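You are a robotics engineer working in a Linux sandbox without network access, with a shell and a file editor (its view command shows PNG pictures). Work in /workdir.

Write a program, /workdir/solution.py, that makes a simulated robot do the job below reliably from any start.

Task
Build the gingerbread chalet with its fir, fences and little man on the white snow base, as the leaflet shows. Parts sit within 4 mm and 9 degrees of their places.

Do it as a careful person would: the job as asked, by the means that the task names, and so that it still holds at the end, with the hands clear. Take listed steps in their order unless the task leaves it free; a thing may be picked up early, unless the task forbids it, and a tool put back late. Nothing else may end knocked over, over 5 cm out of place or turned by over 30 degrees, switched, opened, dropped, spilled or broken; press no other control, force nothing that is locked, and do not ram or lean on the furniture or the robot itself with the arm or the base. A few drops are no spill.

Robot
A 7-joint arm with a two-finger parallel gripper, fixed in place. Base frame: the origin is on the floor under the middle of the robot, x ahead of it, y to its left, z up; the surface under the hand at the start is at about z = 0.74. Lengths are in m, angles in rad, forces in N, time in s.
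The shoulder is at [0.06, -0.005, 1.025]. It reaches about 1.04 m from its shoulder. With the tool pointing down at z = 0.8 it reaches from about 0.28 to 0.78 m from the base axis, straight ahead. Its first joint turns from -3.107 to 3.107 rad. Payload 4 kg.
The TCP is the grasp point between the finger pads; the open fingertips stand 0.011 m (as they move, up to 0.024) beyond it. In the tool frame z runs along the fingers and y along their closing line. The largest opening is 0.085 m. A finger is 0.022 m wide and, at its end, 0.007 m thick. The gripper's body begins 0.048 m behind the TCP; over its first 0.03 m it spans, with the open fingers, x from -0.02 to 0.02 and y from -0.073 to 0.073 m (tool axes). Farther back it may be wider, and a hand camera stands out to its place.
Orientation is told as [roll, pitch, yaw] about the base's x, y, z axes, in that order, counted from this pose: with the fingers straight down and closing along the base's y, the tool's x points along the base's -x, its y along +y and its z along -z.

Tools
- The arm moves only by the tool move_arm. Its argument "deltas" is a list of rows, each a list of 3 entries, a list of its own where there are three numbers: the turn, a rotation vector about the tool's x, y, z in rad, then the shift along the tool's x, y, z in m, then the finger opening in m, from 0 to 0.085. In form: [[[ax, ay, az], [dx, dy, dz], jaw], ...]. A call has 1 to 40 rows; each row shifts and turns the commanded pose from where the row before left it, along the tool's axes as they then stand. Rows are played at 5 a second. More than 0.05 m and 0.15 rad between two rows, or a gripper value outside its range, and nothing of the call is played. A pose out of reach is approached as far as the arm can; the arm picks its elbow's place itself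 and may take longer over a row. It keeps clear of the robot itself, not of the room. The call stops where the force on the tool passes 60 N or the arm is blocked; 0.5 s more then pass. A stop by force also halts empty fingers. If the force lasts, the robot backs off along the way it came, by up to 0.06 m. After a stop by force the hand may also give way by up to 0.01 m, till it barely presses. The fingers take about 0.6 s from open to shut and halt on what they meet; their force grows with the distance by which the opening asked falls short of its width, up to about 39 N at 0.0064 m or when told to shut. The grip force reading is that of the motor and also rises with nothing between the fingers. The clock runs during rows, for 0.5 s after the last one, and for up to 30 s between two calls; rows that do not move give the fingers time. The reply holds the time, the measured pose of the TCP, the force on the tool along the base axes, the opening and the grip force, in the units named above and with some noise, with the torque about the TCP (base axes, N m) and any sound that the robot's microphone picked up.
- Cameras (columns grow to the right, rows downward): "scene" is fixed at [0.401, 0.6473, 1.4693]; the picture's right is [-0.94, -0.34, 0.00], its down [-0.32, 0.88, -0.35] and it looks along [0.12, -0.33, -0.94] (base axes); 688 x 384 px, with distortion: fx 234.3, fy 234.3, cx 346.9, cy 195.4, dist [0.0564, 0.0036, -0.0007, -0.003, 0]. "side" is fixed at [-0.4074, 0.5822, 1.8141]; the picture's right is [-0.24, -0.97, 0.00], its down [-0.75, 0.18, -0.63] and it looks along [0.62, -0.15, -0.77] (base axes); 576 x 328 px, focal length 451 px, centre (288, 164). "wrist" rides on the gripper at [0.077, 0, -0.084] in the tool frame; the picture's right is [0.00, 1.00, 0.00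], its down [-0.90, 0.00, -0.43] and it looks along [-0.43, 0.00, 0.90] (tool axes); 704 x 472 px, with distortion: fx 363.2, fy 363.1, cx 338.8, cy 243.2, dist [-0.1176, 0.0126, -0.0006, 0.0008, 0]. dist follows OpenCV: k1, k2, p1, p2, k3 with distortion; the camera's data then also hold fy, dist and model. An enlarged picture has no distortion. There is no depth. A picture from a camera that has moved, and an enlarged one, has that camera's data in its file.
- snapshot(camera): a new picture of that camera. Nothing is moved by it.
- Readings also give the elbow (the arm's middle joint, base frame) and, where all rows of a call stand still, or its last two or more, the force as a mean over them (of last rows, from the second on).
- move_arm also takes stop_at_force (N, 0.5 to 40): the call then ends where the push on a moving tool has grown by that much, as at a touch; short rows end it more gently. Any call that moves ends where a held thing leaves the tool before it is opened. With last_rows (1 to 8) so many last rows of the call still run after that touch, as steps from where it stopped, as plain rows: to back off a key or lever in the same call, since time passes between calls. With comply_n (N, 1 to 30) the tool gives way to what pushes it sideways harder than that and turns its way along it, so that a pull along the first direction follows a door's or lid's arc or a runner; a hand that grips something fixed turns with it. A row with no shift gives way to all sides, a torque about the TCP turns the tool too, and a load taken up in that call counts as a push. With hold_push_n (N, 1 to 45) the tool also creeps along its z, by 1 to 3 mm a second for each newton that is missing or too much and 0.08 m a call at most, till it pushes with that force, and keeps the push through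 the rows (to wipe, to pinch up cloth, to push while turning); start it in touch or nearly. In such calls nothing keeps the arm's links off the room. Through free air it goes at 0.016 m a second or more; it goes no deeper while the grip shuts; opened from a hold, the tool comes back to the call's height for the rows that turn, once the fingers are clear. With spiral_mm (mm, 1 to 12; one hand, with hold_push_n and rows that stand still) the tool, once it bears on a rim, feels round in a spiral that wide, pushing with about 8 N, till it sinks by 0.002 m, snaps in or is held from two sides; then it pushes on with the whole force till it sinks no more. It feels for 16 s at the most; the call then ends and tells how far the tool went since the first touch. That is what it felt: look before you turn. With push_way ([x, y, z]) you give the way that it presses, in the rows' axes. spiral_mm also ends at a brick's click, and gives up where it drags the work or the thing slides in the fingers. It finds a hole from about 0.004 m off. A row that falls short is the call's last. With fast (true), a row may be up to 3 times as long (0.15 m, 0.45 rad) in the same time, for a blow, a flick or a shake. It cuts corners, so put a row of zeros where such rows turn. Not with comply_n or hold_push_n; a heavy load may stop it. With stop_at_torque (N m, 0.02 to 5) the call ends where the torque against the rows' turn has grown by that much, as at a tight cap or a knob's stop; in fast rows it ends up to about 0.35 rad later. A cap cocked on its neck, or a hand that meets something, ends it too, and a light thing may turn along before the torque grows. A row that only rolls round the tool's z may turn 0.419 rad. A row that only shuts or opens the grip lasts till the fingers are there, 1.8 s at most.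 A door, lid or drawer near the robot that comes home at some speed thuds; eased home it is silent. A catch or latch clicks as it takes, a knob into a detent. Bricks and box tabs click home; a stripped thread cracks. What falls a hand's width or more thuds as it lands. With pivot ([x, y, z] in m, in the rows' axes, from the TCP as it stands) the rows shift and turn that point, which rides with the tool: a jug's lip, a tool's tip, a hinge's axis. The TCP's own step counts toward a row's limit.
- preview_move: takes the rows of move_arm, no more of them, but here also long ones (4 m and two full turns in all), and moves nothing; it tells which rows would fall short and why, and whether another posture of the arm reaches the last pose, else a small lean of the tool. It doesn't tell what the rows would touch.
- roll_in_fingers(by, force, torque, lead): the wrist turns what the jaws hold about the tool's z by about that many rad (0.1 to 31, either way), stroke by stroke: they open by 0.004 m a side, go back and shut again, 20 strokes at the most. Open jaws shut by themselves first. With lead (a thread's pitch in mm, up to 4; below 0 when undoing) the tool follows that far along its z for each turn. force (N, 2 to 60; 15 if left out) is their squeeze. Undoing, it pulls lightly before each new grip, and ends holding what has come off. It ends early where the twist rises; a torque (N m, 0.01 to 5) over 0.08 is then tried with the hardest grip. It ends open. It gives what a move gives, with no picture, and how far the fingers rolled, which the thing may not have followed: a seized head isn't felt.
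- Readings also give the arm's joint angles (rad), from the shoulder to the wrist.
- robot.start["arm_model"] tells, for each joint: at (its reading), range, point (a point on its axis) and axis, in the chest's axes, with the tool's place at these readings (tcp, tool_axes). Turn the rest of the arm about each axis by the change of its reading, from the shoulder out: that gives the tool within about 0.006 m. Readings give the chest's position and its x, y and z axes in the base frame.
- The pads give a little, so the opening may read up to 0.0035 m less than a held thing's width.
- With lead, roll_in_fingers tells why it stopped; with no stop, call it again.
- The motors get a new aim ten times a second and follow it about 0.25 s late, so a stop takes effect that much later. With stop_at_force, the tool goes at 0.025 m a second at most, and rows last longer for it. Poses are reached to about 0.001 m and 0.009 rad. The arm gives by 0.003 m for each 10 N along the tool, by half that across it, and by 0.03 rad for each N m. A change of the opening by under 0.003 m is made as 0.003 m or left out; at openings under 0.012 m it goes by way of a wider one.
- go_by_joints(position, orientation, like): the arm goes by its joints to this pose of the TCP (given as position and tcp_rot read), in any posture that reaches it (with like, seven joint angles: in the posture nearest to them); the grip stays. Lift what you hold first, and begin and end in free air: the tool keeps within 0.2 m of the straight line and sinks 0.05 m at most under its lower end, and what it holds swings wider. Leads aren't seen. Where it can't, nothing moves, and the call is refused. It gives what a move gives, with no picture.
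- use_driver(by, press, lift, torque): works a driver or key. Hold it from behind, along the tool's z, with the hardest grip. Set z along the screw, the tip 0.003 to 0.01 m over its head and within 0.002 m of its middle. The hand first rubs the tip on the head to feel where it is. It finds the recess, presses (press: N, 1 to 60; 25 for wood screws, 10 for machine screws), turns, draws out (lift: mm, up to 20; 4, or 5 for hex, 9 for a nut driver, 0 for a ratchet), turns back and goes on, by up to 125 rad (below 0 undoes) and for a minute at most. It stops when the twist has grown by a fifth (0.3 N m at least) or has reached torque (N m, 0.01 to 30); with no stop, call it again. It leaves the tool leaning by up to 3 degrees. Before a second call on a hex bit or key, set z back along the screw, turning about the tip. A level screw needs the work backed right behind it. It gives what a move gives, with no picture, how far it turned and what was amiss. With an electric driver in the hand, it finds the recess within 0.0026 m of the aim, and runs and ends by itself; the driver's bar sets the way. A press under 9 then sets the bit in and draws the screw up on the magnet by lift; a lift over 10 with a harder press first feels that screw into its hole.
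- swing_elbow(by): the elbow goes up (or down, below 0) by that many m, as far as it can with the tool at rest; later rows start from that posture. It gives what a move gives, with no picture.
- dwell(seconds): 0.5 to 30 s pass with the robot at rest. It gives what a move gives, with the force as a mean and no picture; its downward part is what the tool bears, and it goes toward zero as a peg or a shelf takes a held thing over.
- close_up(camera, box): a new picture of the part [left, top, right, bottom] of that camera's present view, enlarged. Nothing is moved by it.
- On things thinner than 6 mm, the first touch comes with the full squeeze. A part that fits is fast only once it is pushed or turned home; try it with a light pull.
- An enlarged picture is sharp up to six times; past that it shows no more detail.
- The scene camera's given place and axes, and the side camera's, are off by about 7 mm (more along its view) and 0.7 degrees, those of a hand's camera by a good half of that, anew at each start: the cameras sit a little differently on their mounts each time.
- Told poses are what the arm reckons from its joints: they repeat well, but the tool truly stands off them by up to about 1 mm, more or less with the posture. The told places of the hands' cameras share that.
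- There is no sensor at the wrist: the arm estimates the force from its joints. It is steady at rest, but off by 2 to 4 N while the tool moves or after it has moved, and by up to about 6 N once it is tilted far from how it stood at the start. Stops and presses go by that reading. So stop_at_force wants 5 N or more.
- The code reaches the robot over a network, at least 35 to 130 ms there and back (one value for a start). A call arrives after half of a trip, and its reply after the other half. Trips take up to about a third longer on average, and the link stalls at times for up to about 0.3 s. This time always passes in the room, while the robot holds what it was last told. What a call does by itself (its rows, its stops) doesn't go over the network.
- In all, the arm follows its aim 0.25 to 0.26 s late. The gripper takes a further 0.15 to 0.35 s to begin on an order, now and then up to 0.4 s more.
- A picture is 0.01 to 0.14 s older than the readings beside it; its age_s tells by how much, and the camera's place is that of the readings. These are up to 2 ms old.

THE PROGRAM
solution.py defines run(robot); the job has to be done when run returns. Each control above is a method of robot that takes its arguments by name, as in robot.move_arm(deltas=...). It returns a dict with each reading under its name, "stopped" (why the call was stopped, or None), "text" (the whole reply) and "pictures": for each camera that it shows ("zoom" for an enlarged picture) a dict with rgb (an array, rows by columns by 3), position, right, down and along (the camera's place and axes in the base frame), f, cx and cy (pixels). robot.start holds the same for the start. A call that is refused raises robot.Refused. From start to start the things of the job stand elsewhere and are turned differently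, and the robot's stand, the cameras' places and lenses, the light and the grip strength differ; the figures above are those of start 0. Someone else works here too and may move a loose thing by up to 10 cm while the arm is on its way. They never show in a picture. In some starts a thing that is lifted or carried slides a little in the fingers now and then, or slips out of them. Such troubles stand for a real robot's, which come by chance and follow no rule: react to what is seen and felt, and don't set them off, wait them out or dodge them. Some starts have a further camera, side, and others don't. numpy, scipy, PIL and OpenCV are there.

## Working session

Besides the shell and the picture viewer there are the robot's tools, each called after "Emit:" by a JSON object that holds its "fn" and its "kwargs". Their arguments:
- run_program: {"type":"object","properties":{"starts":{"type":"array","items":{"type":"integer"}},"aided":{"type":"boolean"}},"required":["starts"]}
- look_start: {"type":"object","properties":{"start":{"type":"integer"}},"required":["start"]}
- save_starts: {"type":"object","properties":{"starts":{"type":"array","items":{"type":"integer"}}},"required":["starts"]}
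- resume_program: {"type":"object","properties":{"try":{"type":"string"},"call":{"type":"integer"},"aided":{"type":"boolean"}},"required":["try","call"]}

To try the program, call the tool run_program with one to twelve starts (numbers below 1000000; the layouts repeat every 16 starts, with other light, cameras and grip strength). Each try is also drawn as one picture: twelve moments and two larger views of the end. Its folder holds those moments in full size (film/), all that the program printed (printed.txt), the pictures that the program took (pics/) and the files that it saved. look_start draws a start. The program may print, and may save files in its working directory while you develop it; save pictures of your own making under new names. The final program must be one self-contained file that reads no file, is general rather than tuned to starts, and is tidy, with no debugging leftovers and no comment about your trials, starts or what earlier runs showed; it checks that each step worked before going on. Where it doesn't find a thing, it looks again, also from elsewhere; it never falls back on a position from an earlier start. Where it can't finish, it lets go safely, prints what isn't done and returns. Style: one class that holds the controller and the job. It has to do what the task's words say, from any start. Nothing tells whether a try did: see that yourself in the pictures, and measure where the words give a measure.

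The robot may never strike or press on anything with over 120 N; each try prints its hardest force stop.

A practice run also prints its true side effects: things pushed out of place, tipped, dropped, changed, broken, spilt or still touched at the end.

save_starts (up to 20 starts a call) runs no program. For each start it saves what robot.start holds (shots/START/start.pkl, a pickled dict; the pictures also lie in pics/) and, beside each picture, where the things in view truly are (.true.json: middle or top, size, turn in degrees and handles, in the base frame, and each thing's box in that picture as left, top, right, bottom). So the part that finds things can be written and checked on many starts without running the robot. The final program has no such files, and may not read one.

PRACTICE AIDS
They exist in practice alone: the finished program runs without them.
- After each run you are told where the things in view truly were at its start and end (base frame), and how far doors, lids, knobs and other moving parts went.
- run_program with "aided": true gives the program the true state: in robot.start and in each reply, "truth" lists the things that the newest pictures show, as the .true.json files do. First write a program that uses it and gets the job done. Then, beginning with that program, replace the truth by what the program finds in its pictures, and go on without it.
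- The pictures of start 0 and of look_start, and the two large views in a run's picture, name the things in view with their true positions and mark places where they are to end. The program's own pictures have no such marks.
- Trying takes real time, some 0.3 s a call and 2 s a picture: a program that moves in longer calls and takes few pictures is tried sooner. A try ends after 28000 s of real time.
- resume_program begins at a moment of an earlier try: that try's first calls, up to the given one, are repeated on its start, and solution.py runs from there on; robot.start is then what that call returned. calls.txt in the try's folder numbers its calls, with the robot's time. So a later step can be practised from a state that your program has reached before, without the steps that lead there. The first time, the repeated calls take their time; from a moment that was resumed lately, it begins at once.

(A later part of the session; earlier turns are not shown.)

```bash
cd /workdir && cat src/c_job.py
```

```text
    def outline_of(self, body, grow=8.0):
        """Points that frame a body in a picture."""
        corners = carry(body.pose, body.shape.corners)
        return np.vstack([corners + grow * np.array(way) for way in product((-1, 1), repeat=3)])

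    def outlooks(self, part):
        """Up to three tool poses from which the camera sees a part, each adding the most to those before it."""
        middle, found, chosen = carry(part.pose, part.shape.middle), [], []
        for heading, lean in [(heading, 0.7) for heading in np.linspace(-2.4, 2.4, 9)] + [(-2.7, 0.35), (2.7, 0.35)]:
            tool = self.vantage(middle, 190, heading, lean)
            if tool is not None:
                view = Record(**{**vars(self.wrist), "pose": tool @ self.mount, "hand": hand(tool, WIDEST, False)})
                seen = self.outline(part, view)
                slope = np.c_[seen.outward, np.cross(seen.points - middle, seen.outward) / 30]
                found.append((tool, slope.T * seen.trust ** 2 @ slope / 3))
        known, last = np.eye(6), self.tool
        while found and len(chosen) < 3:
            best = np.argmax([np.linalg.slogdet(known + gain)[1] - 0.3 * np.linalg.norm(difference(last, tool)[3:])
                              for tool, gain in found])
            last, gain = found.pop(best)
            known = known + gain
            chosen.append(last)
        return chosen

    def find_at(self, part, where, sure=False):
        """Looks whether a part is at or near a pose, from one side and in doubt from more.

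        Less of its outline has to show where it is sure to have been put there.
        """
        part.pose, views = where, []
        bodies = [body for body in self.scene() if body is not part and body.shape is not SLOT_FLOOR]
        for tool in self.outlooks(part):
            if not self.travel(tool, WIDEST):
                continue
            views.append(self.look(self.outline_of(solid(part.shape, where), 15)))
            tried = []
            for shift, turn in ((1.5, 0.025), (6, 0.15))[:len(views)]:
                part.pose, spread = where, np.r_[[shift] * 3, turn, turn, turn * (part.kind != "candy")]
                support = self.fit(part, views, spread, 3.5 * shift, part.shape.middle)
                sunk = -min(clearance([part], [body], 0.1) for body in bodies)
                doubt = 0.02 * shift + max(0.0, 0.55 - self.filled(part, views)) + 0.1 * max(0.0, sunk - 2.5)
                tried.append((support - doubt, part.pose))
            support, part.pose = max(tried, key=lambda each: each[0])
            near = self.apart(part, where) < 0.5
            if support > 0.7 - (0.14 if sure and near else 0.08) * len(views) and (near or len(views) > 1):
                return True
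            if support < 0.1 * len(views):
                break
        part.pose = where
        return False

    @staticmethod
    def apart(part, where):
        """How far a part is from a pose, as a share of what is allowed."""
        middle = pose(part.shape.middle)
        miss = difference(where @ middle, part.pose @ middle)
        if part.kind == "candy":
            miss[3:] = np.cross(where[:3, 2], part.pose[:3, 2])
        return max(np.linalg.norm(miss[:3]) / 4, np.linalg.norm(miss[3:]) / np.radians(9))

    def locate(self, part, guesses):
        """Finds a part, trying the likely poses first and then about the way between them. Tells whether it did."""
        way = np.linspace(guesses[0][:3, 3], guesses[-1][:3, 3], 20)
        part.lost = not (any(self.find_at(part, where, sure=k == 0) for k, where in enumerate(guesses))
                         or any(self.find_near(part, point, guesses[0][:3, 2]) for point in self.sightings(part, way)))
        return not part.lost

    def sightings(self, part, way):
        """Looks all over the board, then again from other sides, and gives points at which a lost part may be."""
        part.lost, given = True, []
        for heading, lean in ((0, 0.45), (1.5, 0.3), (-1.5, 0.3)):
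            views = [self.look_at(carry(self.board.pose, (x, -20, 0)), 360, heading, lean) for x in (-250, 0, 250)]
            limit = len(given) + 4
            for point in self.blotches(part, [view for view in views if view], way):
                if len(given) < limit and all(np.linalg.norm(point - other) > 35 for other in given):
                    given.append(point)
                    yield point

    def best_pose(self, part, views, point):
        """The support and the pose, turned in any way, that suit the views best for a part about a point."""
        middle, rolling, tried, poses = part.shape.middle, part.kind != "candy", [], []
        stances = [np.eye(4), UPRIGHT] + [pose(turn=(lean, 0, 0)) @ pose(turn=UP * tilt)
                                          for lean in (0.8, 1.5) for tilt in (0, 1.5, -1.5)]
        seeds = [pose(point + self.random.normal(size=3) * 12, UP * heading) @ stance @ pose(-middle)
                 for heading in np.radians(np.arange(0, 360, 30)) for stance in (stances if rolling else [UPRIGHT])]
        for where in self.likely_poses(part, views, seeds, (14, 14, 10, 0.2, 0.2, 0.25 * rolling)):
            corners = carry(where, part.shape.corners)
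            if all(abs(corners - carry(other, part.shape.corners)).max() > 6 for other in poses):
                poses.append(where)
        for where, facing in product(poses[:14], (np.eye(4), ABOUT_FACE)[:1 + (part.kind == "roof")]):
            part.pose = where @ facing
            support = self.fit(part, views, (3, 3, 3, 0.1, 0.1, 0.08 * rolling), 10, middle)
            tried.append((support * self.filled(part, views) ** 0.5 + 0.04 * part.pose[2, 2], part.pose))
        return max(tried, key=lambda each: each[0])

    def find_near(self, part, point, facing):
        """Looks whether a part lies or stands about a point. Of two faces that look alike, it keeps this one ahead."""
        around = point + 90 * np.array(list(product((-1, 1), (-1, 1), (0, 0.5))))
        views = [self.look_at(point, 240, heading, 0.4, around) for heading in (-1.8, 0, 1.8)]
        views = [view for view in views if view]
        support, where = self.best_pose(part, views, point) if views else (0.0, None)
        if support < 0.3 or not self.find_at(part, where, sure=support > 0.5):
            return False
        if part.kind != "roof" and part.pose[:3, 2] @ facing < 0:
            part.pose = part.pose @ ABOUT_FACE
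        height = self.over_ground(part, part.pose)
        part.pose = shifted(part.pose, -UP * height * (abs(height) < 3))
        return True

    # ------------------------------------------------------------------------------ planning

    @staticmethod
    def lies_flat(part):
        return part.kind != "candy" and abs(part.pose[2, 2]) > 0.8

    def grips(self, part):
        """The ways to hold a part, each with a cost, the tool's pose in the part's axes and the width held.

        Only an exact grip will do to put the part in its place.
        """
        kind, half, holds = part.kind, part.shape.high[2], []
        tilts = np.radians(np.arange(-60, 61, 10))
        x_axis, y_axis, z_axis = np.eye(3)
        if kind == "candy":
            holds = [(abs(tilt) + 0.1 * k + abs(z) / 20, x_axis, (0, 0, z), tilt, depth - pad_corner(tilt),
                      2 * CANDY_RADIUS) for tilt in tilts for k, depth in enumerate((3.5, 2.2)) for z in (0, -20, 20)]
        for cost, spot, depths in FACE_GRIPS.get(kind, ()):
            holds += [(cost + 0.1 * k + abs(tilt), z_axis, (*spot, 0), tilt, depth, 2 * half)
                      for tilt in tilts for k, depth in enumerate(depths)]
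        for cost, spot, width, depths in EDGE_GRIPS.get(kind, ()):
            holds += [(cost + 0.1 * k + abs(tilt), x_axis, (0, *spot), tilt, depth, width)
                      for tilt in tilts for k, depth in enumerate(depths)]
        if kind == "roof":
            holds += [(0.5 + 0.2 * k + 0.3 * abs(tilt), y_axis, (-3 * np.sin(tilt), 39, pad_corner(tilt) - depth),
                       tilt, 0, ROOF_WIDTH) for tilt in tilts for k, depth in enumerate((8, 3.3, 2.2))]
        exact = len(holds)
        if self.lies_flat(part) and kind != "roof":
            spot, width = FLAT_GRIPS[kind]
            holds += [(1 + 0.5 * k, x_axis, (0, spot - 11 * np.cos(tilt) * (tilt > 0), pad_corner(tilt) + over - half),
                       np.pi / 2 - tilt, 0, width) for tilt in tilts[tilts >= 0] for k, over in enumerate((1.9, 3.5))]
        for (k, (cost, closing, spot, tilt, depth, width)), side in product(enumerate(holds), (-1, 1)):
            way = pose(turn=closing * tilt)[:3, :3] @ -(z_axis if closing is y_axis else y_axis)
            tool = frame(np.cross(side * closing, way), side * closing, way, spot + (depth - fingertip(width)) * way)
            askew = tool[2 if closing is y_axis else 1, 0] * (-0.3 if closing is y_axis else 1.5)
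            yield Record(cost=cost + max(0.0, askew), tool=tool, width=width, exact=k < exact)
            if self.lies_flat(part) and part.pose[2, 2] < 0 and (closing is y_axis or k >= exact):
                yield Record(cost=cost, tool=ABOUT_FACE @ tool, width=width, exact=False)

    def goals(self, part, place):
        """The spots at which a part is in this place on the base."""
        stance = inverse(UPRIGHT) if part.kind == "roof" else np.eye(4)
        return [spot_at(self.base.pose @ each @ inverse(stance), stance, GATES[part.kind], place=each,
                        drop=3.5 * (part.kind == "candy"))
                for each in ([place, place @ ABOUT_FACE] if part.kind in TWO_FACED else [place])]

    def stands(self, part):
        """The spots at which a part can be set down in an empty stand."""
        gates = [gate(RAIL_HEIGHT, (0, 0, part.shape.high[2]), lean=0.26, room=2.2)] * (part.kind != "candy")
        owners = [other for other in self.parts if other is part or other.place is not None
                  and (part.kind, other.kind) in (("roof", "roof"), ("roof", "wall"))]
        return [spot_at(owner.stand @ facing, stance, gates, 0.4 * (owner.kind != part.kind))
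                for owner, facing, stance in product(owners, (np.eye(4), ABOUT_FACE), self.stances(part))]

    @staticmethod
    def stances(part):
        """The ways in which a part can stand: on its foot, and a roof also on its ends."""
        return [np.eye(4)] + [pose((side * 39, 58, 0), (0, 0, side * np.pi / 2))
                              for side in (-1, 1) if part.kind == "roof"]

    def clearings(self, part):
        """The free spots on the board and the base at which a part that lies flat can be stood up or laid turned."""
        facing = np.eye(4) if part.pose[2, 2] > 0 else ABOUT_FACE
        flat = inverse(UPRIGHT) @ pose(part.shape.high[2] * UP) @ facing @ pose(-part.shape.middle)
        places = [self.board.pose @ pose((x, -112, 0)) for x in (-320, -200, 240)]
        places.append(self.base.pose @ pose((70, -12, 0)))
        spots = [spot_at(where @ pose(turn=UP * heading) @ UPRIGHT, stance, risk=1.0) for where, heading, stance
                 in product(places, np.radians(np.arange(0, 360, 45)), [flat] + self.stances(part)[-1:])]
        return [spot for spot in spots if clearance([solid(part.shape, shifted(spot.seat @ spot.stance, 5 * UP))],
                                                    self.obstacles(part)) > 4]

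    def origin(self, part, place):
        """The spot at which a part is now."""
        spot = min(self.stands(part) + self.goals(part, place),
                   key=lambda spot: self.apart(part, spot.seat @ spot.stance))
        if self.apart(part, spot.seat @ spot.stance) > 5:
            spot = spot_at(pose(part.pose[:3, 3]) @ UPRIGHT)
        return spot_at(spot.seat, inverse(spot.seat) @ part.pose, spot.gates)

    @staticmethod
    def entry(spot):
        """The distance from a spot within which a part must keep to its way."""
        return max([0.0] + [each.height for each in spot.gates])

    def effort(self, part, spot, grip, things):
        """How awkward a grip is on a part at a spot (a cost), or None where it is out of reach or has no room."""
        way, entry = spot.seat[:3, 1], self.entry(spot)
        where = shifted(spot.seat @ spot.stance, way * spot.drop)
        lifted = [shifted(where @ grip.tool, way * by) for by in (entry / 2, entry + HOVER)]
        backed = [where @ grip.tool @ pose((0, 0, -by)) for by in (0, 20, BACK_OFF)]
        postures, steepness = [], -backed[0][2, 2]
        if steepness < 0.4 or spot.place is not None and not grip.exact:
            return None
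        for end in (backed[0], lifted[-1], backed[-1]):
            postures.append(self.posture(end))
            if postures[-1] is None:
                return None
        opened = min(WIDEST, grip.width + (TAKING_ROOM if spot.place is None else LEAVING_ROOM))
        room, itself = 4.5, [solid(part.shape, where)]
        for poses, gap, bodies in ((backed, opened, things + itself), ([backed[0]] + lifted, grip.width, things)):
            for end in poses:
                room = clearance(hand(end, gap), bodies, room)
                if room < 1.5:
                    return None
        strain = max(max(0.0, 0.5 - q[3]) + max(0.0, q[5] - 1.8) + max(0.0, abs(q[6]) - 2.6) for q in postures)
        eye = (lifted[-1] @ self.mount)[:3, 3]
        sight = carry(where, part.shape.points[::20]) + way * (entry + 2) - eye
        hidden = (first_hits(things, eye, unit(sight))[1] < np.linalg.norm(sight, axis=1) - 3).mean()
        return (0.1 * (4.5 - room) + 0.3 * strain + 0.005 * abs(postures[0][6]) + 2 * hidden
                + 2 * max(0.0, 0.65 - steepness) + spot.risk)

    def plan(self, part, place):
        """The first leg of the easiest way to bring a part to its place, if need be by way of other spots."""
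        things, grips = self.obstacles(part), sorted(self.grips(part), key=lambda grip: grip.cost)
        spots = [self.origin(part, place)] + self.goals(part, place)
        onward = dict.fromkeys(range(1, len(spots)), 0.0)
        spots += self.stands(part) + (self.clearings(part) if self.lies_flat(part) else [])
        stops = range(len(onward) + 1, len(spots))
        effort = lru_cache(None)(lambda spot, k: self.effort(part, spots[spot], grips[k], things))

        def leg(known, other):
            best = (np.inf, 0)
            for k, grip in enumerate(grips):
                if grip.cost < best[0] and effort(known, k) is not None and effort(other, k) is not None:
                    best = min(best, (grip.cost + effort(known, k) + effort(other, k), k))
            return best

        for _ in range(3):
            cost, k, spot = min((first + rest, k, spot) for spot, rest in onward.items() for first, k in [leg(0, spot)])
            if cost < np.inf:
                return Record(cost=cost, grip=grips[k].tool, width=grips[k].width, origin=spots[0], goal=spots[spot])
            onward = {stop: min(2 + rest + leg(spot, stop)[0] for spot, rest in onward.items()) for stop in stops}
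            onward = {stop: rest for stop, rest in onward.items() if rest < np.inf}
            if not onward:
                break
        return None

    def best_order(self, parts, places):
        """The order of a step's places in which its parts are the easiest to put in."""
        def cost(order):
            poses, total = [part.pose for part in parts], 0.0
            for part, place in zip(parts, order):
                plan = self.plan(part, place)
                total += plan.cost if plan else 100.0
                part.pose, part.place = self.base.pose @ place, place
            for part, where in zip(parts, poses):
                part.pose, part.place = where, None
            return total

        return min((places, places[::-1]), key=cost) if len(places) > 1 else places

    # ------------------------------------------------------------------------------ handling

    def grasp(self, part, width):
        """Shuts the fingers on a part, again and again, till they hold it lightly. Tells whether they do.

        The force that one closing gives scatters. A firm grip is the last resort for gingerbread, which it dents;
        it would break the other parts.
        """
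        soft = part.colour == "ginger"
        across = soft and width > 60
        for attempt in range(0 if across and part.kind == "gable" else 45):
            squeeze = 0.75 if part.colour == "green" else 1.6 if across else 0.8
            squeeze += soft * max(0, attempt - 12) * (0.02 if across else 0.005)
            enough = max(1.7, (2.7 if across or width < 12 else 2.1) - 0.1 * max(0, attempt - 28))
            self.set_jaw(width - squeeze)
            if self.squeeze > 9 and soft:
                break
            if enough - 0.5 < self.squeeze < 9 and enough < self.grip_force() < 9:
                return abs(self.gap - width) < 3
            self.set_jaw(width + 5)
        if not soft:
            return False
        self.set_jaw(min(self.jaw - 3, width - (4.6 if across else 2)))
        return self.grip_force() > 2 and abs(self.gap - width) < 6

    def grip_force(self):
        """The grip force as a mean of some readings."""
        readings = []
        for _ in range(3):
            self.set_jaw(self.jaw)
            readings.append(self.squeeze)
        return np.mean(readings)

    def holds(self):
        """Whether the fingers still press on the part that they took."""
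        return self.held is not None and (self.squeeze > 1.5 and not self.stopped or self.grip_force() > 0.7)

    def pick(self, part, plan, sure):
        """Takes a part with the planned grip and lifts it clear. Tells whether the hand holds it."""
        back = pose((0, 0, -BACK_OFF))
        if not self.travel(part.pose @ plan.grip @ back, plan.width + TAKING_ROOM):
            return False
        spread = (2, 0.3, 2, 0.02, 0.02, 0) if part.kind != "candy" else (2, 0.5, 3, 0, 0.02, 0)
        spread = abs(plan.origin.stance[:3, :3].T) @ np.reshape(spread, (2, 3)).T
        views = [self.look(self.outline_of(part))]
        support = self.fit(part, views, spread.T.ravel() * (0.4 if sure else 1), 7)
        if (support < 0.5 or self.filled(part, views) < 0.5) and not sure:
            return False
        take = part.pose @ plan.grip
        if not (self.follow([take @ back]) and self.follow([take], step=10, stop_at_force=10)
                and self.settle(take, 0.8) and self.grasp(part, plan.width)):
            self.let_go(plan.width)
            return False
        miss = difference(take, self.tool) * (1, 0, 1, 0, 1, 0)
        self.held, part.grip, part.place = part, plan.grip @ pose(miss[:3], miss[3:]), None
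        part.support, part.play = 0.8, FIRST_PLAY
        pressed = (part.shape.points - part.shape.middle) @ plan.grip[:3, 1] * (part.shape.faces[0] @ plan.grip[:3, 1])
        part.trim = -0.023 * pressed * (plan.width == ROOF_WIDTH)  # a roof gives across its width
        self.pull_out(part, plan.origin)
        return self.holds()

    def pull_out(self, part, spot):
        """Takes the held part clear of a spot, the way that it goes in."""
        height = carry(inverse(spot.seat), (self.aim @ inverse(part.grip) @ inverse(spot.stance))[:3, 3])[1]
        self.follow([shifted(self.aim, spot.seat[:3, 1] * max(0.0, self.entry(spot) + HOVER - height))], step=6)

    def let_go(self, width):
        """Opens the fingers and draws them back."""
        self.set_jaw(width + LEAVING_ROOM)
        self.held = None
        self.follow([self.aim @ pose((0, 0, -BACK_OFF))], step=12)

    def watch(self, part, points=None):
        """Looks how the held part sits in the fingers. Gives the view and how the part has moved, in its own axes."""
        before, outline = part.grip, self.outline_of(solid(part.shape, self.tool @ inverse(part.grip)), 5)
        view = self.look(outline if points is None else np.vstack([outline, points]))
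        part.pose, tried = self.tool @ inverse(before), []
        closing, pads = np.round(abs(before[:3, 1])), carry(before, (0, 0, fingertip(self.gap) - 6))
        (across, down, turn), part.play = part.play, PLAY
        loose = np.r_[(across + (down - across) * abs(part.pose[2, :3])) * (1 - closing), turn * closing]
        self.fit(part, [view], np.r_[0.4 * closing, 0.006 * (1 - closing)], 2.5, pads)
        centred = part.pose
        for scale in (1, 3.3):
            part.pose = centred
            support = self.fit(part, [view], scale * loose, 2 + 3.6 * scale, pads)
            tried.append((support - 0.09 * scale, support, part.pose))
            if support > part.support - 0.15:
                break
        _, part.support, part.pose = max(tried, key=lambda each: each[0])
        part.grip = inverse(part.pose) @ self.tool
        edges = self.edges(part, view, 1.2)
        if edges:  # the next view is compared with this one, so that flaws of the outline don't pass for a slide
            offsets, merit = self.nearest_edges(edges, 0.0, 0.5)
            part.trim[edges.index] = np.clip(part.trim[edges.index] + offsets * (merit > 0.1), -1, 1)
        return view, before @ inverse(part.grip)

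    def study(self, part, goal, reach):
        """Looks at the held part and the base in one picture, so that their errors cancel."""
        view, _ = self.watch(part, self.outline_of(solid(part.shape, goal.seat @ goal.stance), 25))
        if goal.place is not None:
            self.base_moved |= self.fit(self.base, [view], (1.5, 1.5, 0.3, 0.001, 0.001, 0.01), reach) < 0.45
            goal.seat = self.base.pose @ goal.place @ inverse(goal.stance)

    @staticmethod
    def holding(part, goal, where):
        """The tool's pose that has the held part at this pose in the axes of its seat."""
        return goal.seat @ where @ goal.stance @ part.grip

    def threading(self, part, goal, tight, aside):
        """The tool's poses that take the held part up to a gate and through it, leaning as far as there is room."""
        things = self.obstacles(part)
        upright = self.holding(part, goal, pose((0, tight.height - 2, 0)))
        room = min(2.5, clearance(hand(upright, self.gap), things) - 0.3)
        seen = np.sign((goal.stance @ part.grip @ self.mount)[0, 3])
        shares = (1.0, 0.7, 0.4, 0.0)
        for tip, share, face in product(np.outer(shares, (seen, -seen)).ravel(), shares, tight.faces):
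            corner = tight.corner * (np.sign(tip), 1, face)
            towards = tight.room * np.sign([tip * tight.wall * tight.tilt, 0, face * share * tight.lean])

            def dipped(depth, along, across, tilt, lean):
                at = corner + aside + (0, tight.height - depth, tight.beside) + towards * (along, 0, across)
                turn = pose(turn=(face * lean * share * tight.lean, 0, 0)) @ pose(turn=(0, 0, -tip * tilt * tight.tilt))
                return self.holding(part, goal, pose(at) @ turn @ pose(-corner))

            highest, lowest = dipped(-3, -1, -1, 1, 1), dipped(2, 0, 0, 1, 1)
            if all(self.posture(end) is not None for end in (highest, lowest)):
                if clearance(hand(lowest, self.gap), things) > room:
                    break
        stages = [(-3, 0, 0, 0, 0), (-3, -1, -1, 1, 1), (1.4, -1, -1, 1, 1)]
        if tip * tight.tilt:
            stages += [(1.4, 0.7, -1, 1, 1), (1.6, 0.5, -1, 0, 1)]
        if share * tight.lean:
            stages += [(1.6, 0.25, 0.5, 0, 1), (3.0, 0.15, 0.35, 0, 0)]
        stages = np.array(stages + [(3.5, 0, 0, 0, 0)])
        legs = []
        for before, after in zip(stages, stages[1:]):
            count = int(abs(after - before) @ (0.4, 0, 0, 20 * tight.tilt, 20 * tight.lean)) + 1
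            legs.append([dipped(*stage) for stage in np.linspace(before, after, count + 1)[1:]])
        return [dipped(*stages[0])] + legs[0], [tool for leg in legs[1:] for tool in leg + leg[-1:]]

    def went_in(self, part, goal, path):
        """Follows a path into a spot. Tells whether the part went along and was not pushed back in the fingers."""
        if not self.follow(path, step=3, stop_at_force=10) or not self.holds():
            return False
        corners, moved = part.shape.corners, self.watch(part)[1]
        pushed = (carry(moved, corners) - corners) @ goal.stance[1, :3]
        turned = np.linalg.norm(difference(np.eye(4), moved)[3:])
        return pushed.max() < (1.5 if goal.gates else 4.0) and pushed.min() > -4 and turned < 0.09

    def release_height(self, part, goal):
        """How close to its seat the hand can take the held part, as it now sits in the fingers; None if not close."""
        things = self.obstacles(part)
        for height in goal.drop + np.array([0.5, 2.0, 3.5, 5.0]):
            if clearance(hand(self.holding(part, goal, pose((0, height, 0))), self.gap), things) > 0.8:
                return height
        return None

    def thread(self, part, goal, tight):
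        """Takes the held part through a gate; where it doesn't go through, it tries anew a little aside."""
        for attempt in range(5):
            if goal.place is not None and self.release_height(part, goal) is None:
                break
            aside = self.random.normal(size=3) * (1, 0, 1) * min(0.3 * attempt, 0.7)
            approach, passage = self.threading(part, goal, tight, aside)
            if (self.follow(approach, step=8, stop_at_force=12) and self.settle(approach[-1], 0.5)
                    and self.went_in(part, goal, passage)):
                return True
            self.follow([shifted(self.aim, 6 * goal.seat[:3, 1])], step=3)
            if not self.holds():
                break
            self.study(part, goal, 2)
            if part.support < 0.3:
                break
        return False

    def put(self, part, goal):
        """Takes the held part to a spot and down into its seat. Tells whether it is there, still held."""
        entry, on_base = self.entry(goal), goal.place is not None
        if on_base and self.base_moved or not self.cross(self.holding(part, goal, pose((0, entry + HOVER, 0)))):
            return False
        for height, step in ((entry + HOVER, 25), (entry + goal.drop + 5, 8)):
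            if not self.holds():
                return False
            self.study(part, goal, 6)
            target = self.holding(part, goal, pose((0, height, 0)))
            if on_base and self.base_moved or not self.follow([target], step=step, stop_at_force=25):
                return False
        self.study(part, goal, 2)
        if all(self.thread(part, goal, tight) for tight in goal.gates):
            height = self.release_height(part, goal) or goal.drop + 5
            if self.went_in(part, goal, [self.holding(part, goal, pose((0, height, 0)))]) or not on_base:
                return self.holds()
        self.pull_out(part, goal)
        return False

    def set_down(self, part, spot):
        """Lowers a part that goes into no seat onto the spot that it came from, so that it is not dropped."""
        if self.travel(self.holding(part, spot, pose((0, self.entry(spot) + HOVER, 0)))):
            self.follow([self.holding(part, spot, pose((0, self.entry(spot), 0)))], step=3, stop_at_force=6)

    def seated(self, part, place):
        """The pose on the base in which a part is all the way down in this place, or None if it is not."""
        for goal in self.goals(part, place):
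            where, middle = goal.seat @ goal.stance, part.shape.middle
            if self.apart(part, where) < 1 and (carry(part.pose, middle) - carry(where, middle))[2] < 1.9:
                return goal.place
        return None

    def bring(self, part, place):
        """Brings a part to its place, starting anew after each mishap. Tells whether it is there."""
        for attempt in range(8):
            plan = self.plan(part, place)
            if plan is None:
                return False
            guesses = [part.pose]
            if self.pick(part, plan, sure=attempt > 0):
                guesses.append(plan.goal.seat @ plan.goal.stance)
            for goal in (plan.goal, plan.goal, plan.origin):
                if self.holds() and self.put(part, goal):
                    leans = (0, 0.35, -0.35) if goal.risk else (0,)
                    guesses = [goal.seat @ pose(turn=(lean, 0, 0)) @ goal.stance for lean in leans] + guesses[:1]
                    break
            else:
                if self.holds():
                    self.set_down(part, plan.origin)
            if self.held:
                self.let_go(plan.width)
            if self.base_moved and not self.find_base() or not self.locate(part, guesses):
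                return False
            part.place = self.seated(part, place)
            if part.place is not None:
                return True
        return False

    def missing(self):
        """The kinds of the parts that are not in their places."""
        return [part.kind for part in self.parts if part.place is None]

    def build(self):
        """Does the leaflet's steps in their order and tells what, if anything, is left undone."""
        if not self.survey():
            print("Nothing is built: the snow base on its board was not found.")
            return
        for kind, _, _, places in STEPS:
            if RESTS_ON.get(kind) in self.missing():
                continue
            parts = [part for part in self.parts if part.kind == kind]
            for part, place in 2 * list(zip(parts, self.best_order(parts, places))):  # one may be in the other's way
                if part.place is None and not part.lost:
                    self.bring(part, place)
        self.withdraw()
        print("Not in place: " + ", ".join(self.missing()) if self.missing() else "The chalet is built.")


def run(robot):
    ChaletBuilder(robot).build()
```

```bash
cd /workdir && cat src/b_cls.py
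```

```text
# ----------------------------------------------------------------------------------- the job

class ChaletBuilder:
    """Looks, plans and moves: takes the parts from their stands and builds the chalet."""

    def __init__(self, robot):
        self.robot = robot
        self.read(robot.start)
        self.aim, self.jaw = self.tool, min(self.gap, WIDEST)
        self.wrist = self.view_of(robot.start["pictures"]["wrist"])
        self.mount = inverse(self.tool) @ self.wrist.pose
        model, chest = robot.start["arm_model"], 1000 * np.array(robot.start["chest position"])
        self.arm = Record(rest=np.array(model["at"]), limits=np.array(model["range"]),
                          points=1000 * np.array(model["point"]) + chest, axes=unit(np.array(model["axis"])),
                          tool=frame(*model["tool_axes"], at=1000 * np.array(model["tcp"]) + chest))
        self.table = solid(TABLE, np.eye(4), "marble")
        self.board = self.base = self.held = None
        self.adrift, self.base_moved, self.balance = True, False, np.ones(3)
        self.rails, self.parts = [], []
        self.random = np.random.default_rng(0)

    # ------------------------------------------------------------------------------ the arm

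    def read(self, reply):
        """Takes over the readings of a reply."""
        turn = Rotation.from_euler("xyz", reply["tcp_rot"]).as_matrix() @ TOOL_DOWN
        self.tool = frame(*turn.T, at=1000 * np.array(reply["position"]))
        self.gap, self.squeeze = 1000 * reply["finger_gap"], reply["finger_force"]
        self.joints = np.array(reply["joint angles"])
        self.force = np.array(reply["ft_force"])
        self.stopped = reply.get("stopped")

    def chain(self, joints):
        """The tool's pose and each joint's point and axis at these joint angles."""
        arm, total, points, axes = self.arm, np.eye(4), [], []
        for point, axis, angle in zip(arm.points, arm.axes, joints - arm.rest):
            points.append(carry(total, point))
            axes.append(total[:3, :3] @ axis)
            step = pose(turn=axis * angle)
            step[:3, 3] = point - step[:3, :3] @ point
            total = total @ step
        return total @ arm.tool, np.array(points), np.array(axes)

    def posture(self, tool):
        """Joint angles, elbow up, that reach this pose with some room to spare, or None."""
        wrist = tool[:3, 3] - 310 * tool[:3, 2] - self.arm.points[1]
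        if np.linalg.norm(wrist) > 733:
            return None
        bearing, heading = np.arctan2(wrist[1], wrist[0]), np.arctan2(-tool[0, 1], tool[1, 1])
        joints = np.array([bearing, 0.6, 0, 1.3, 0, 1.2, (heading - bearing) % (2 * np.pi) - np.pi])
        free = [0, 1, 3, 4, 5, 6]
        for _ in range(30):
            now, points, axes = self.chain(joints)
            error = np.r_[tool[:3, 3] - now[:3, 3], 300 * now[:3, :3] @ difference(now, tool)[3:]]
            if np.linalg.norm(error) < 0.3:
                joints[6] = (joints[6] + np.pi) % (2 * np.pi) - np.pi
                room = np.minimum(joints - self.arm.limits[:, 0], self.arm.limits[:, 1] - joints)
                return joints if room.min() > 0.08 and joints[5] > 0.15 else None
            slope = np.r_[np.cross(axes, now[:3, 3] - points).T, 300 * axes.T][:, free]
            step = slope.T @ np.linalg.solve(slope @ slope.T + 10 * np.eye(6), error)
            joints[free] += step * min(1, 0.5 / abs(step).max())
        return None

    def follow(self, path, jaw=None, step=35.0, rest=0, **options):
        """Moves through the poses in straight lines. Tells whether it got to the end without a stop."""
        self.jaw = self.jaw if jaw is None else min(jaw, WIDEST)
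        rows = []
        for target in path:
            start, whole = self.aim, difference(self.aim, target)
            count = int(max(np.linalg.norm(whole[:3]) / step, np.linalg.norm(whole[3:]) / 0.13)) + 1
            for k in range(count):
                ahead = between(start, target, (k + 1) / count)
                change, self.aim = difference(self.aim, ahead), ahead
                rows.append([change[3:].tolist(), (change[:3] / 1000).tolist(), self.jaw / 1000])
        rows += [[[0, 0, 0], [0, 0, 0], self.jaw / 1000]] * rest
        for first in range(0, len(rows), 40):
            try:
                self.read(self.robot.move_arm(deltas=rows[first:first + 40], **options))
            except self.robot.Refused:
                self.stopped = "refused"
            if self.stopped:
                break
        miss = difference(self.aim, self.tool)
        arrived = not self.stopped and np.linalg.norm(miss[:3]) < 4 and np.linalg.norm(miss[3:]) < 0.03
        if not arrived:
            self.aim, self.adrift = self.tool, True
        return arrived

    def set_jaw(self, jaw):
        self.follow([], jaw, rest=1)

    def settle(self, target, within):
        """Corrects the aim at a pose while the tool reads farther off it than allowed."""
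        for _ in range(4):
            miss = self.tool[:3, 3] - target[:3, 3]
            if np.abs(miss).max() <= within:
                break
            self.aim = shifted(self.aim, 0.7 * miss)
            if not self.follow([target]):
                return False
        return True

    def load(self, tool, gap=None):
        """The bodies that move with the tool at this pose."""
        bodies = hand(tool, self.gap if gap is None else gap)
        if self.held:
            bodies.append(solid(self.held.shape, tool @ inverse(self.held.grip)))
        return bodies

    def aloft(self, tool, height):
        """The pose over this one at which all of the load is above the height, drawn in till it is in reach."""
        lowest = min(carry(body.pose, body.shape.corners)[:, 2].min() for body in self.load(tool, 0))
        tool = shifted(tool, UP * max(0.0, height - lowest))
        inward = unit((self.arm.points[1] - tool[:3, 3]) * (1, 1, 0))
        for pull in range(0, 120, 10):
            joints = self.posture(shifted(tool, inward * pull))
            if joints is not None:
                return shifted(tool, inward * pull), joints
        return tool, None

    def travel(self, target, jaw=None):
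        """Goes to a pose: straight if it is near and the way is free, else from above. Tells whether it got there."""
        near, things = difference(self.aim, target), self.obstacles()
        if np.linalg.norm(near[:3]) < 150 and np.linalg.norm(near[3:]) < 0.4 and not self.adrift:
            gaps = (self.gap, self.gap if jaw is None else jaw)
            if all(clearance(self.load(between(self.aim, target, share), gap), things) > 8
                   for share in np.linspace(0.1, 1, 7) for gap in gaps):
                return self.follow([target], jaw)
        return self.cross(target, jaw) and self.follow([target], step=25, stop_at_force=25)

    def cross(self, target, jaw=None):
        """Goes over the top of all things to a pose above the target. Tells whether it got there."""
        things = self.obstacles()
        top = max([TABLE_HEIGHT + 120] + [carry(part.pose, part.shape.corners)[:, 2].max()
                                           for part in self.parts if part is not self.held])
        for extra in (25, 50, 80, 120, 170):
            (start, first), (end, last) = self.aloft(self.aim, top + extra), self.aloft(target, top + extra)
            if last is None:
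                return False
            first = self.joints.copy() if first is None else first
            first[6] += 2 * np.pi * round((self.joints[6] - first[6]) / (2 * np.pi))
            count = int(np.abs(last - first).max() / 0.12) + 2
            arch = [self.chain(first + (last - first) * k / count)[0] for k in range(1, count)]
            if all(clearance(self.load(tool), things, 20) >= 15 for tool in arch[::2]):
                break
        if not self.follow([start], step=25):
            return False
        if self.adrift:
            self.straighten(start, first)
        if not self.follow(arch + [end], jaw) and self.stopped:
            return False
        self.straighten(end, last if self.adrift else self.joints)
        return not self.adrift

    def straighten(self, tool, joints):
        """Takes up a pose in the posture nearest to these joint angles; the aim is then known exactly again."""
        angles = Rotation.from_matrix(tool[:3, :3] @ TOOL_DOWN).as_euler("xyz")
        try:
            self.read(self.robot.go_by_joints(position=(tool[:3, 3] / 1000).tolist(), orientation=angles.tolist(),
                                              like=joints.tolist()))
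        except self.robot.Refused:
            return
        self.aim, self.adrift = (self.tool, True) if self.stopped else (tool, False)

    def withdraw(self):
        """Takes the open hand well above everything."""
        self.follow([self.aloft(self.aim, TABLE_HEIGHT + 280)[0]], step=25)
        self.set_jaw(WIDEST)

    # ---------------------------------------------------------------------------- the scene

    def scene(self):
        """All bodies that a camera may see, as far as they are known."""
        bodies = [self.table] + [body for body in (self.board, self.base) if body] + self.rails
        if self.base:
            bodies.append(solid(SLOT_FLOOR, self.base.pose, "slot"))
        return bodies + [part for part in self.parts if not part.lost]

    def obstacles(self, without=None):
        """All that the hand and its load must keep clear of."""
        bodies = [body for body in self.scene() if body is not without and body is not self.held]
        return bodies + ([solid(LEAFLET_ROOM, self.board.pose @ SIDEWAYS)] if self.board else [])

    def over_ground(self, body, poses):
        """How high a body would hover over the table, the board or the base at each of these poses."""
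        corners = body.shape.corners @ poses[..., :3, :3].swapaxes(-1, -2) + poses[..., None, :3, 3]
        ground = np.full(corners.shape[:-1], TABLE_HEIGHT)
        for slab in (self.board, self.base):
            if slab is not body:
                over = (abs(carry(inverse(slab.pose), corners)) < slab.shape.high)[..., :2].all(-1)
                ground[over] = slab.pose[2, 3]
        return (corners[..., 2] - ground).min(-1)

    def relocate(self, body, where):
        """Gives a body a new pose; the parts built on the base go with it."""
        if body is self.base:
            motion = where @ inverse(body.pose)
            for part in self.parts:
                if part.place is not None:
                    part.pose = motion @ part.pose
        body.pose = where

    def lay_out(self):
        """Expects each part in its stand on the board."""
        self.rails, self.parts = [], []
        for kind, colour, stands, _ in STEPS:
            shape = SHAPES[kind]
            for x, y in stands:
                stand = self.board.pose @ pose((x, y, 0))
                if kind == "candy":
                    cradle = prism([rectangle(10, 24)], 0, 12, spacing=5)
                    self.rails += [solid(cradle, stand @ pose((side, 0, 0)), "rail") for side in (-35, 35)]
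                    stand = stand @ pose((0, 0, 14.5), (0, 0, np.pi / 2))
                else:
                    foot = 2 * shape.corners[shape.corners[:, 1] < 1, 0].max()
                    rail = prism([rectangle(min(foot, 104), 8)], 0, RAIL_HEIGHT, spacing=5)
                    self.rails += [solid(rail, stand @ pose((0, side * (shape.high[2] + 4.5), 0)), "rail")
                                   for side in (-1, 1)]
                self.parts.append(Record(kind=kind, shape=shape, colour=colour, stand=stand @ UPRIGHT,
                                         pose=stand @ UPRIGHT, grip=None, support=0, place=None, lost=False))

    # -------------------------------------------------------------------------------- seeing

    @staticmethod
    def view_of(picture, where=None):
        """A picture with its camera's data, at the told pose or at the one given."""
        if where is None:
            where = frame(picture["right"], picture["down"], picture["along"], 1000 * np.array(picture["position"]))
            where[:3, :3] = Rotation.from_matrix(where[:3, :3]).as_matrix()
        rgb = np.asarray(picture["rgb"], np.float32)
        return Record(pose=where, focal=picture["f"], centre=np.array([picture["cx"], picture["cy"]]) - 0.5,
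                      bend=picture.get("dist", (0, 0)), size=np.array(rgb.shape[1::-1]), hand=[],
                      light=cv2.GaussianBlur(rgb, (0, 0), 0.7) + 12)

    def look(self, points=None):
        """A picture from the wrist camera, enlarged to these points."""
        self.wrist.pose = self.tool @ self.mount
        low, high = np.zeros(2), self.wrist.size - 1.0
        if points is not None:
            pixels = project(self.wrist, points)
            half = np.maximum(np.ptp(np.clip(pixels, low, high), axis=0) / 2 + 10, high / 10)
            middle = (np.clip(pixels, low, high).min(0) + np.clip(pixels, low, high).max(0)) / 2
            low, high = np.maximum(middle - half, low), np.minimum(middle + half, high)
        reply = self.robot.close_up(camera="wrist", box=[int(v) for v in (*low, *high)])
        view = self.view_of(reply["pictures"]["zoom"], self.wrist.pose)
        view.tool, view.hand = self.tool, hand(self.tool, self.gap, whole=False)
        return view

    def outline(self, body, view):
        """The points of a body's outline that a view shows, each with the step in colour to be expected there.

        Of a held part, which is seen edge on, the corners within the outline count as well.
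        """
        shape, turn, eye, held = body.shape, body.pose[:3, :3], view.pose[:3, 3], body is self.held
        points = carry(body.pose, shape.points)
        rays = unit(points - eye)
        side, cap = (normals @ turn.T for normals in shape.faces)
        border = np.where(shape.hole_rim, dot(cap, rays) < 0, dot(side, rays) * dot(cap, rays) < 0)
        mark = shape.radius > 0
        corner = (shape.along[:, 2] > 0.5) & (dot(side, cap) < 0.8) & ~mark & held
        crease = corner & (dot(side, rays) < 0)
        along = shape.along @ turn.T
        outward = np.cross(along, rays)
        mark &= (shape.radius < 1) | (abs(unit(outward) @ turn[:, 2]) < 0.8)
        index = np.flatnonzero((border | crease | mark) & in_picture(view, project(view, points), 6)
                               & (np.linalg.norm(outward, axis=1) > 0.2))
        points, along, outward, side, cap, rim, border, corner, mark = (
            each[index] for each in (points, along, unit(outward), side, cap, shape.hole_rim, border, corner, mark))
        outward[dot(outward, side + cap * ~rim[:, None]) < 0] *= -1
        points += outward * shape.radius[index, None]
        depth = np.linalg.norm(points - eye, axis=1)

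        others = [other for other in self.scene() if other is not body]
        bodies = [body] + others + view.hand
        probes = unit(np.vstack([points + outward * by for by in (-0.8, 0.05, 1.0)]) - eye)
< truncated lines 276-355 >
... outline lies on the views' edges; gives the share of the outline that does.

        The spread tells how far off it may be along and about its own axes, the reach how far its edges may be.
        """
        spread, expected, support = np.maximum(spread, 1e-5), body.pose @ pose(pivot), 0.0
        for stage, span in enumerate([reach] + [span for span in (4.0, 2.0, 1.2) if span < reach]):
            found = [edges for edges in (self.edges(body, view, span) for view in views) if edges]
            if sum(len(edges.points) for edges in found) < 8:
                return 0.0
            edges = Record(**{name: np.concatenate([vars(e)[name] for e in found]) for name in vars(found[0])})
            axes = body.pose @ pose(pivot)
            outward, arms = edges.outward @ axes[:3, :3], carry(inverse(axes), edges.points)
            slope, telling = (np.c_[way, np.cross(arms, way)] for way in (outward, outward * (abs(outward) > 0.3)))
            trusted = telling.T * edges.trust
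            leverage = dot(trusted.T @ np.linalg.inv(trusted @ telling + np.diag(0.3 / spread ** 2)), telling)
            say = np.clip(leverage, 1e-4, 0.15)
            drift, step = difference(expected, axes), np.zeros(6)
            if stage == 0:
                step = spread * self.best_guess(edges.strength, slope * spread / edges.pitch, say)
            for slack in np.geomspace(span / 4, max(span / 10, 0.15), 6):
                slack = np.maximum(slack, 0.7 * edges.blur)
                offsets, merit = self.nearest_edges(edges, (slope @ step)[:, None], slack)
                weighted = trusted * merit / np.maximum(0.3, 1.4 * edges.blur[:, 0]) ** 2
                step = np.linalg.solve(weighted @ slope + np.diag(spread ** -2.0),
                                       weighted @ offsets - drift / spread ** 2)
            self.relocate(body, axes @ pose(step[:3], step[3:]) @ inverse(pose(pivot)))
            close = abs(edges.offsets - (slope @ step)[:, None]) < np.maximum(0.45, 1.2 * edges.blur)
            support = np.average((close * edges.peaks).any(1), weights=say)
        return support

    def best_guess(self, strength, slope, say):
        """Tries motions at random and gives the one that puts the outline's points on the strongest edges."""
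        merit, best = gaussian_filter1d(np.clip(strength, 0, 0.8), 2.0, axis=1), np.zeros(6)
        for kept in (0.0, 0.4, 0.6, 0.7):
            guesses = self.random.normal(size=(1500, 6)) * self.random.uniform(0.2, 1.4, (1500, 1))
            guesses = np.vstack([best, np.where(self.random.random(guesses.shape) < kept, best, guesses)])
            columns = np.clip(np.rint(60 + guesses @ slope.T).astype(int), 0, 120)
            best = guesses[np.argmax(merit[np.arange(len(slope)), columns] @ say / say.sum()
                                     - 0.007 * dot(guesses, guesses))]
        return best

    def likeness(self, body, view):
        """A coarse chart of where a view shows a body's colour and nothing known has it, and the points it shows."""
        pixels = np.dstack(np.meshgrid(*(np.arange(0, size, CHART_STEP) for size in view.size)))
        local = np.c_[((pixels - view.centre) / view.focal).reshape(-1, 2), np.ones(pixels[..., 0].size)]
        eye, rays = view.pose[:3, 3], unit(local @ view.pose[:3, :3].T)
        others = [other for other in self.obstacles(body) if other.shape is not SLOT_FLOOR] + view.hand
        which, far = first_hits(others, eye, rays)
        image = np.uint8(np.clip(view.light[::CHART_STEP, ::CHART_STEP] * self.balance - 12, 0, 255))
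        radius = max(body.shape.high - body.shape.low) * view.focal / np.median(far) / CHART_STEP
        seen, around = tint(image), tint(cv2.medianBlur(image, 2 * int(min(1.3 * radius, 100)) + 1))
        own = tint([RED, WHITE] if body.colour == "candy" else COLOURS[body.colour])
        unlike, chart = np.linalg.norm(seen[:, None] - own, axis=2).min(1), np.zeros(len(rays), np.float32)
        for k, other in enumerate(others):
            here = which == k
            if other.colour and here.any():
                usual = np.median(seen[here], axis=0) if here.mean() > 0.1 else tint(COLOURS[other.colour])
                strange = np.minimum(*(np.linalg.norm(seen[here] - each, axis=1) for each in (usual, around[here])))
                chart[here] = np.clip((np.minimum(strange, 0.4) - unlike[here]) / 0.2, -1, 1)
        points = eye + rays * np.minimum(far, 3000)[:, None]
        return chart.reshape(pixels.shape[:2]), points.reshape(*pixels.shape[:2], 3)

    def blotches(self, body, views, way):
        """Points on and round the board at which the views show a body's colour: plain ones near a way come first."""
        found = []
        for view in views:
            chart, points = self.likeness(body, view)
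            offsets = carry(inverse(self.board.pose), points)
            on_table = (offsets[..., 1] > -175) & (abs(offsets) < (500, 250, 200)).all(2)
            merit = cv2.GaussianBlur(np.maximum(chart, 0) * on_table, (0, 0), 2.5)
            peaks = (merit == cv2.dilate(merit, np.ones((15, 15)))) & (merit > 0.05)
            for strength, point in zip(merit[peaks], points[peaks]):
                aside = np.linalg.norm((way - point)[:, :2], axis=1).min()
                found.append((strength / (1 + (aside / 70) ** 2), point))
        return [point for _, point in sorted(found, key=lambda each: -each[0])]

    def likely_poses(self, body, views, seeds, spread):
        """Moves each seed pose till the body would cover what has its colour in the views. The best come first."""
        shape, charts = body.shape, [self.likeness(body, view)[0] for view in views]
        points, size = self.scatter(shape, 120) - shape.middle, shape.high - shape.low
        seeds = np.array(seeds) @ pose(shape.middle)
        for scale in np.geomspace(1, 0.07, 36):
            steps = self.random.normal(size=(30, 6)) * (self.random.random((30, 6)) < 0.6) * spread * scale
            trials = seeds[:, None] @ np.array([np.eye(4)] + [pose(step[:3], step[3:]) for step in steps])
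            turns, places = trials[..., :3, :3], trials[..., :3, 3]
            height = self.over_ground(body, trials @ pose(-shape.middle))
            places[..., 2] += np.clip(height, 0, RAIL_HEIGHT) - height
            cloud, merit = points @ turns.swapaxes(-1, -2) + places[..., None, :], 0.0
            for view, chart in zip(views, charts):
                sight = np.einsum("...ji,...j->...i", turns, places - view.pose[:3, 3])
                area = abs(sight) @ (1 / size) / np.linalg.norm(sight, axis=-1) ** 3
                votes = sample(chart, project(view, cloud).reshape(-1, len(points), 2) / CHART_STEP)
                merit = merit + area * votes.mean(1).reshape(area.shape)
            seeds = trials[np.arange(len(seeds)), merit.argmax(1)]
        return seeds[np.argsort(-merit.max(1))] @ pose(-shape.middle)

    @staticmethod
    def from_above(view, image, height, corner, size, cell):
        """An image of a view as a map of the level plane at this height, and where the map is in the view."""
        x, y = np.meshgrid(corner[0] + cell * np.arange(size[0]), corner[1] + cell * np.arange(size[1]))
        points = np.dstack([x, y, np.full(x.shape, height)])
        pixels = project(view, points)
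        return sample(image, pixels), in_picture(view, pixels) & (carry(inverse(view.pose), points)[..., 2] > 50)

    @staticmethod
    def match(chart, corner, cell, layers, headings):
        """The best place and heading on a map for a pattern of weighted outlines: (merit, x, y, heading)."""
        radius = int(max(np.hypot(*np.vstack(loops).T).max() for loops, _ in layers) / cell) + 2
        best = (-np.inf,)
        for heading in headings:
            pattern = np.zeros((2 * radius + 1,) * 2, np.float32)
            for loops, weight in layers:
                mask = np.zeros(pattern.shape, np.uint8)
                turned = [np.array(loop) @ pose(turn=(0, 0, heading))[:2, :2].T for loop in loops]
                cv2.fillPoly(mask, [np.int32(16 * (loop / cell + radius)) for loop in turned], 255, cv2.LINE_AA, 4)
                pattern += weight * (mask / mask.sum(dtype=np.float32))
            merit = cv2.filter2D(np.float32(chart), -1, pattern, borderType=cv2.BORDER_CONSTANT)
            _, top, _, (column, row) = cv2.minMaxLoc(merit)
            best = max(best, (top, corner[0] + cell * column, corner[1] + cell * row, heading))
        return best

    def spot_base(self, view):
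        """Where a view shows the base's pattern of dark slots in white: (merit, pose)."""
        corner, cell, height = (100, -700), 4.0, TABLE_HEIGHT + BOARD_THICKNESS + BASE_THICKNESS
        red, seen = self.from_above(view, np.log(view.light[..., 0]), height, corner, (225, 375), cell)
        around = cv2.morphologyEx(red, cv2.MORPH_CLOSE, np.ones((7, 7), np.uint8))
        chart = np.clip(around - red, 0, 1) * seen
        merit, x, y, heading = self.match(chart, corner, cell, ((BASE.loops[1:], 1), (BASE.loops, -2)),
                                          np.radians(np.arange(0, 360, 4)))
        return merit, pose((x, y, height), (0, 0, heading))

    def spot_board(self, views):
        """Where the views show the tan board round the base, its back away from the robot."""
        corner, cell, total, count = self.base.pose[:2, 3] - 600, 4.0, 0, 1e-6
        height = self.base.pose[2, 3] - BASE_THICKNESS
        for view in views:
            tan = np.log(view.light[..., 0] / view.light[..., 2])
            white = np.median(sample(tan, project(view, carry(self.base.pose, SLOT_FLOOR.points))[None]))
            chart, seen = self.from_above(view, np.clip((tan - white) / 0.15 - 1.5, -1, 1), height,
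                                          corner, (300, 300), cell)
            total, count = total + chart * seen, count + seen
        rims = [rectangle(780 + grow, 300 + grow) for grow in (-60, 0, 50)]
        _, x, y, heading = self.match(total / count, corner, cell, ((rims[:2], 1), (rims[1:], -1)),
                                      np.radians(np.arange(0, 180, 1.0)))
        if np.dot((x, y), (-np.sin(heading), np.cos(heading))) < 0:
            heading += np.pi
        return pose((x, y, height), (0, 0, heading))

    def vantage(self, point, distance, heading=0.0, lean=0.0):
        """A free tool pose from which the camera looks at a point, or None.

        The heading counts from the camera's being on the hand's far side, the lean from looking straight down.
        """
        bearing = np.arctan2(point[1], point[0])
        for turn, further in product((0, 0.4, -0.4, 0.8, -0.8, 1.3, -1.3), (0, 50)):
            camera = pose(point, (0, 0, bearing + heading + turn + np.pi / 2)) @ pose(turn=(np.pi + lean, 0, 0))
            tool = camera @ pose((0, 0, -distance - further), (0, 0, np.pi)) @ inverse(self.mount)
            if self.posture(tool) is not None and clearance(self.load(tool, WIDEST), self.obstacles(), 20) >= 20:
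                return tool
        return None

    def look_at(self, point, distance, heading=0.0, lean=0.0, points=None):
        """Goes to where the camera sees a point and takes a picture; None where it can't get there."""
        tool = self.vantage(point, distance, heading, lean)
        if tool is None or not self.travel(tool, None if self.held else WIDEST):
            return None
        return self.look(points)

    def survey(self):
        """Finds the base and the board, and how the wrist camera sits on its mount. Tells whether it did."""
        views = [self.view_of(picture) for picture in self.robot.start["pictures"].values()]
        spotted = sorted((self.spot_base(view) for view in views), key=lambda found: -found[0])
        points = [where[:3, 3] for _, where in spotted]
        points += [np.array([x, y, points[0][2]]) for x, y in arc(0, 0, 520, -50, 50, 3)]
        self.withdraw()
        for point in points:
            view = self.look_at(point, 420)
            if view:
                self.base = solid(BASE, self.spot_base(view)[1], "snow")
                if self.fit(self.base, [view], (5, 5, 9, 0.004, 0.004, 0.04), 14) > 0.5:
                    break
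        else:
            return False
        snow = project(view, carry(self.base.pose, SLOT_FLOOR.points))
        self.balance = (np.array(COLOURS["snow"]) + 12) / np.median(sample(view.light, snow[None])[0], axis=0)
        views = [view, views[0]]
        self.board = solid(BOARD, self.spot_board(views), "board")
        self.lay_out()
        self.calibrate()
        for heading, lean in ((0, 0), (1.4, 0.25), (-1.4, 0.25)):
            self.board.pose = self.spot_board(views)
            ends = [self.look_at(carry(self.board.pose, (x, -10, 0)), 340, heading, lean) for x in (250, -250)]
            ends = [view for view in ends if view]
            found = self.fit(self.board, ends, (8, 8, 0.3, 0, 0, 0.02), 25) > 0.4
            self.lay_out()
            if found:
                return True
            views += ends
        return False

    def find_base(self):
        """Finds the base after it has been moved. Tells whether it did."""
        before = self.base.pose
        seeds = [shifted(before, (x, y, 0)) for x, y in product((-60, 0, 60), repeat=2)]
        for heading, lean in ((0, 0), (1.4, 0.25), (-1.4, 0.25)):
            view = self.look_at(before[:3, 3], 400, heading, lean)
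            if view:
                self.relocate(self.base, self.likely_poses(self.base, [view], seeds, (25, 25, 0, 0, 0, 0.15))[0])
                if self.fit(self.base, [view], (5, 5, 0.3, 0, 0, 0.04), 14) > 0.5:
                    self.base_moved = False
                    return True
                self.relocate(self.base, before)
        return False

    def calibrate(self):
        """Sees the base from several sides and finds the camera's mount that makes the views agree."""
        sights = []
        for heading, lean in ((-1.5, -0.1), (-1.5, 0.55), (0, 0.55), (0, -0.1), (1.5, -0.1), (1.5, 0.55)):
            view = self.look_at(self.base.pose[:3, 3], 235, heading, lean, carry(self.base.pose, BASE.corners))
            if view and self.fit(self.base, [view], (7, 7, 5, 0.01, 0.01, 0.015), 16) > 0.5:
                sights.append((view.tool, inverse(view.pose) @ self.base.pose))
        mount, base = self.mount, self.base.pose
        heading = np.arctan2(base[1, 0], base[0, 0])

        def poses(x):
            return mount @ pose(x[:3], x[3:6] / 200), pose(base[:3, 3] + x[6:9], (0, 0, heading + x[9] / 200))

        def misses(x):
            trial, where = poses(x)
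            return np.concatenate([difference(where, tool @ trial @ seen) * (1, 1, 1, 150, 150, 150)
                                   for tool, seen in sights] + [x[:3] / 12, x[3:6] / 5, x[6:] / 100])

        self.mount, self.base.pose = poses(least_squares(misses, np.zeros(10), loss="soft_l1", f_scale=0.6).x)
```

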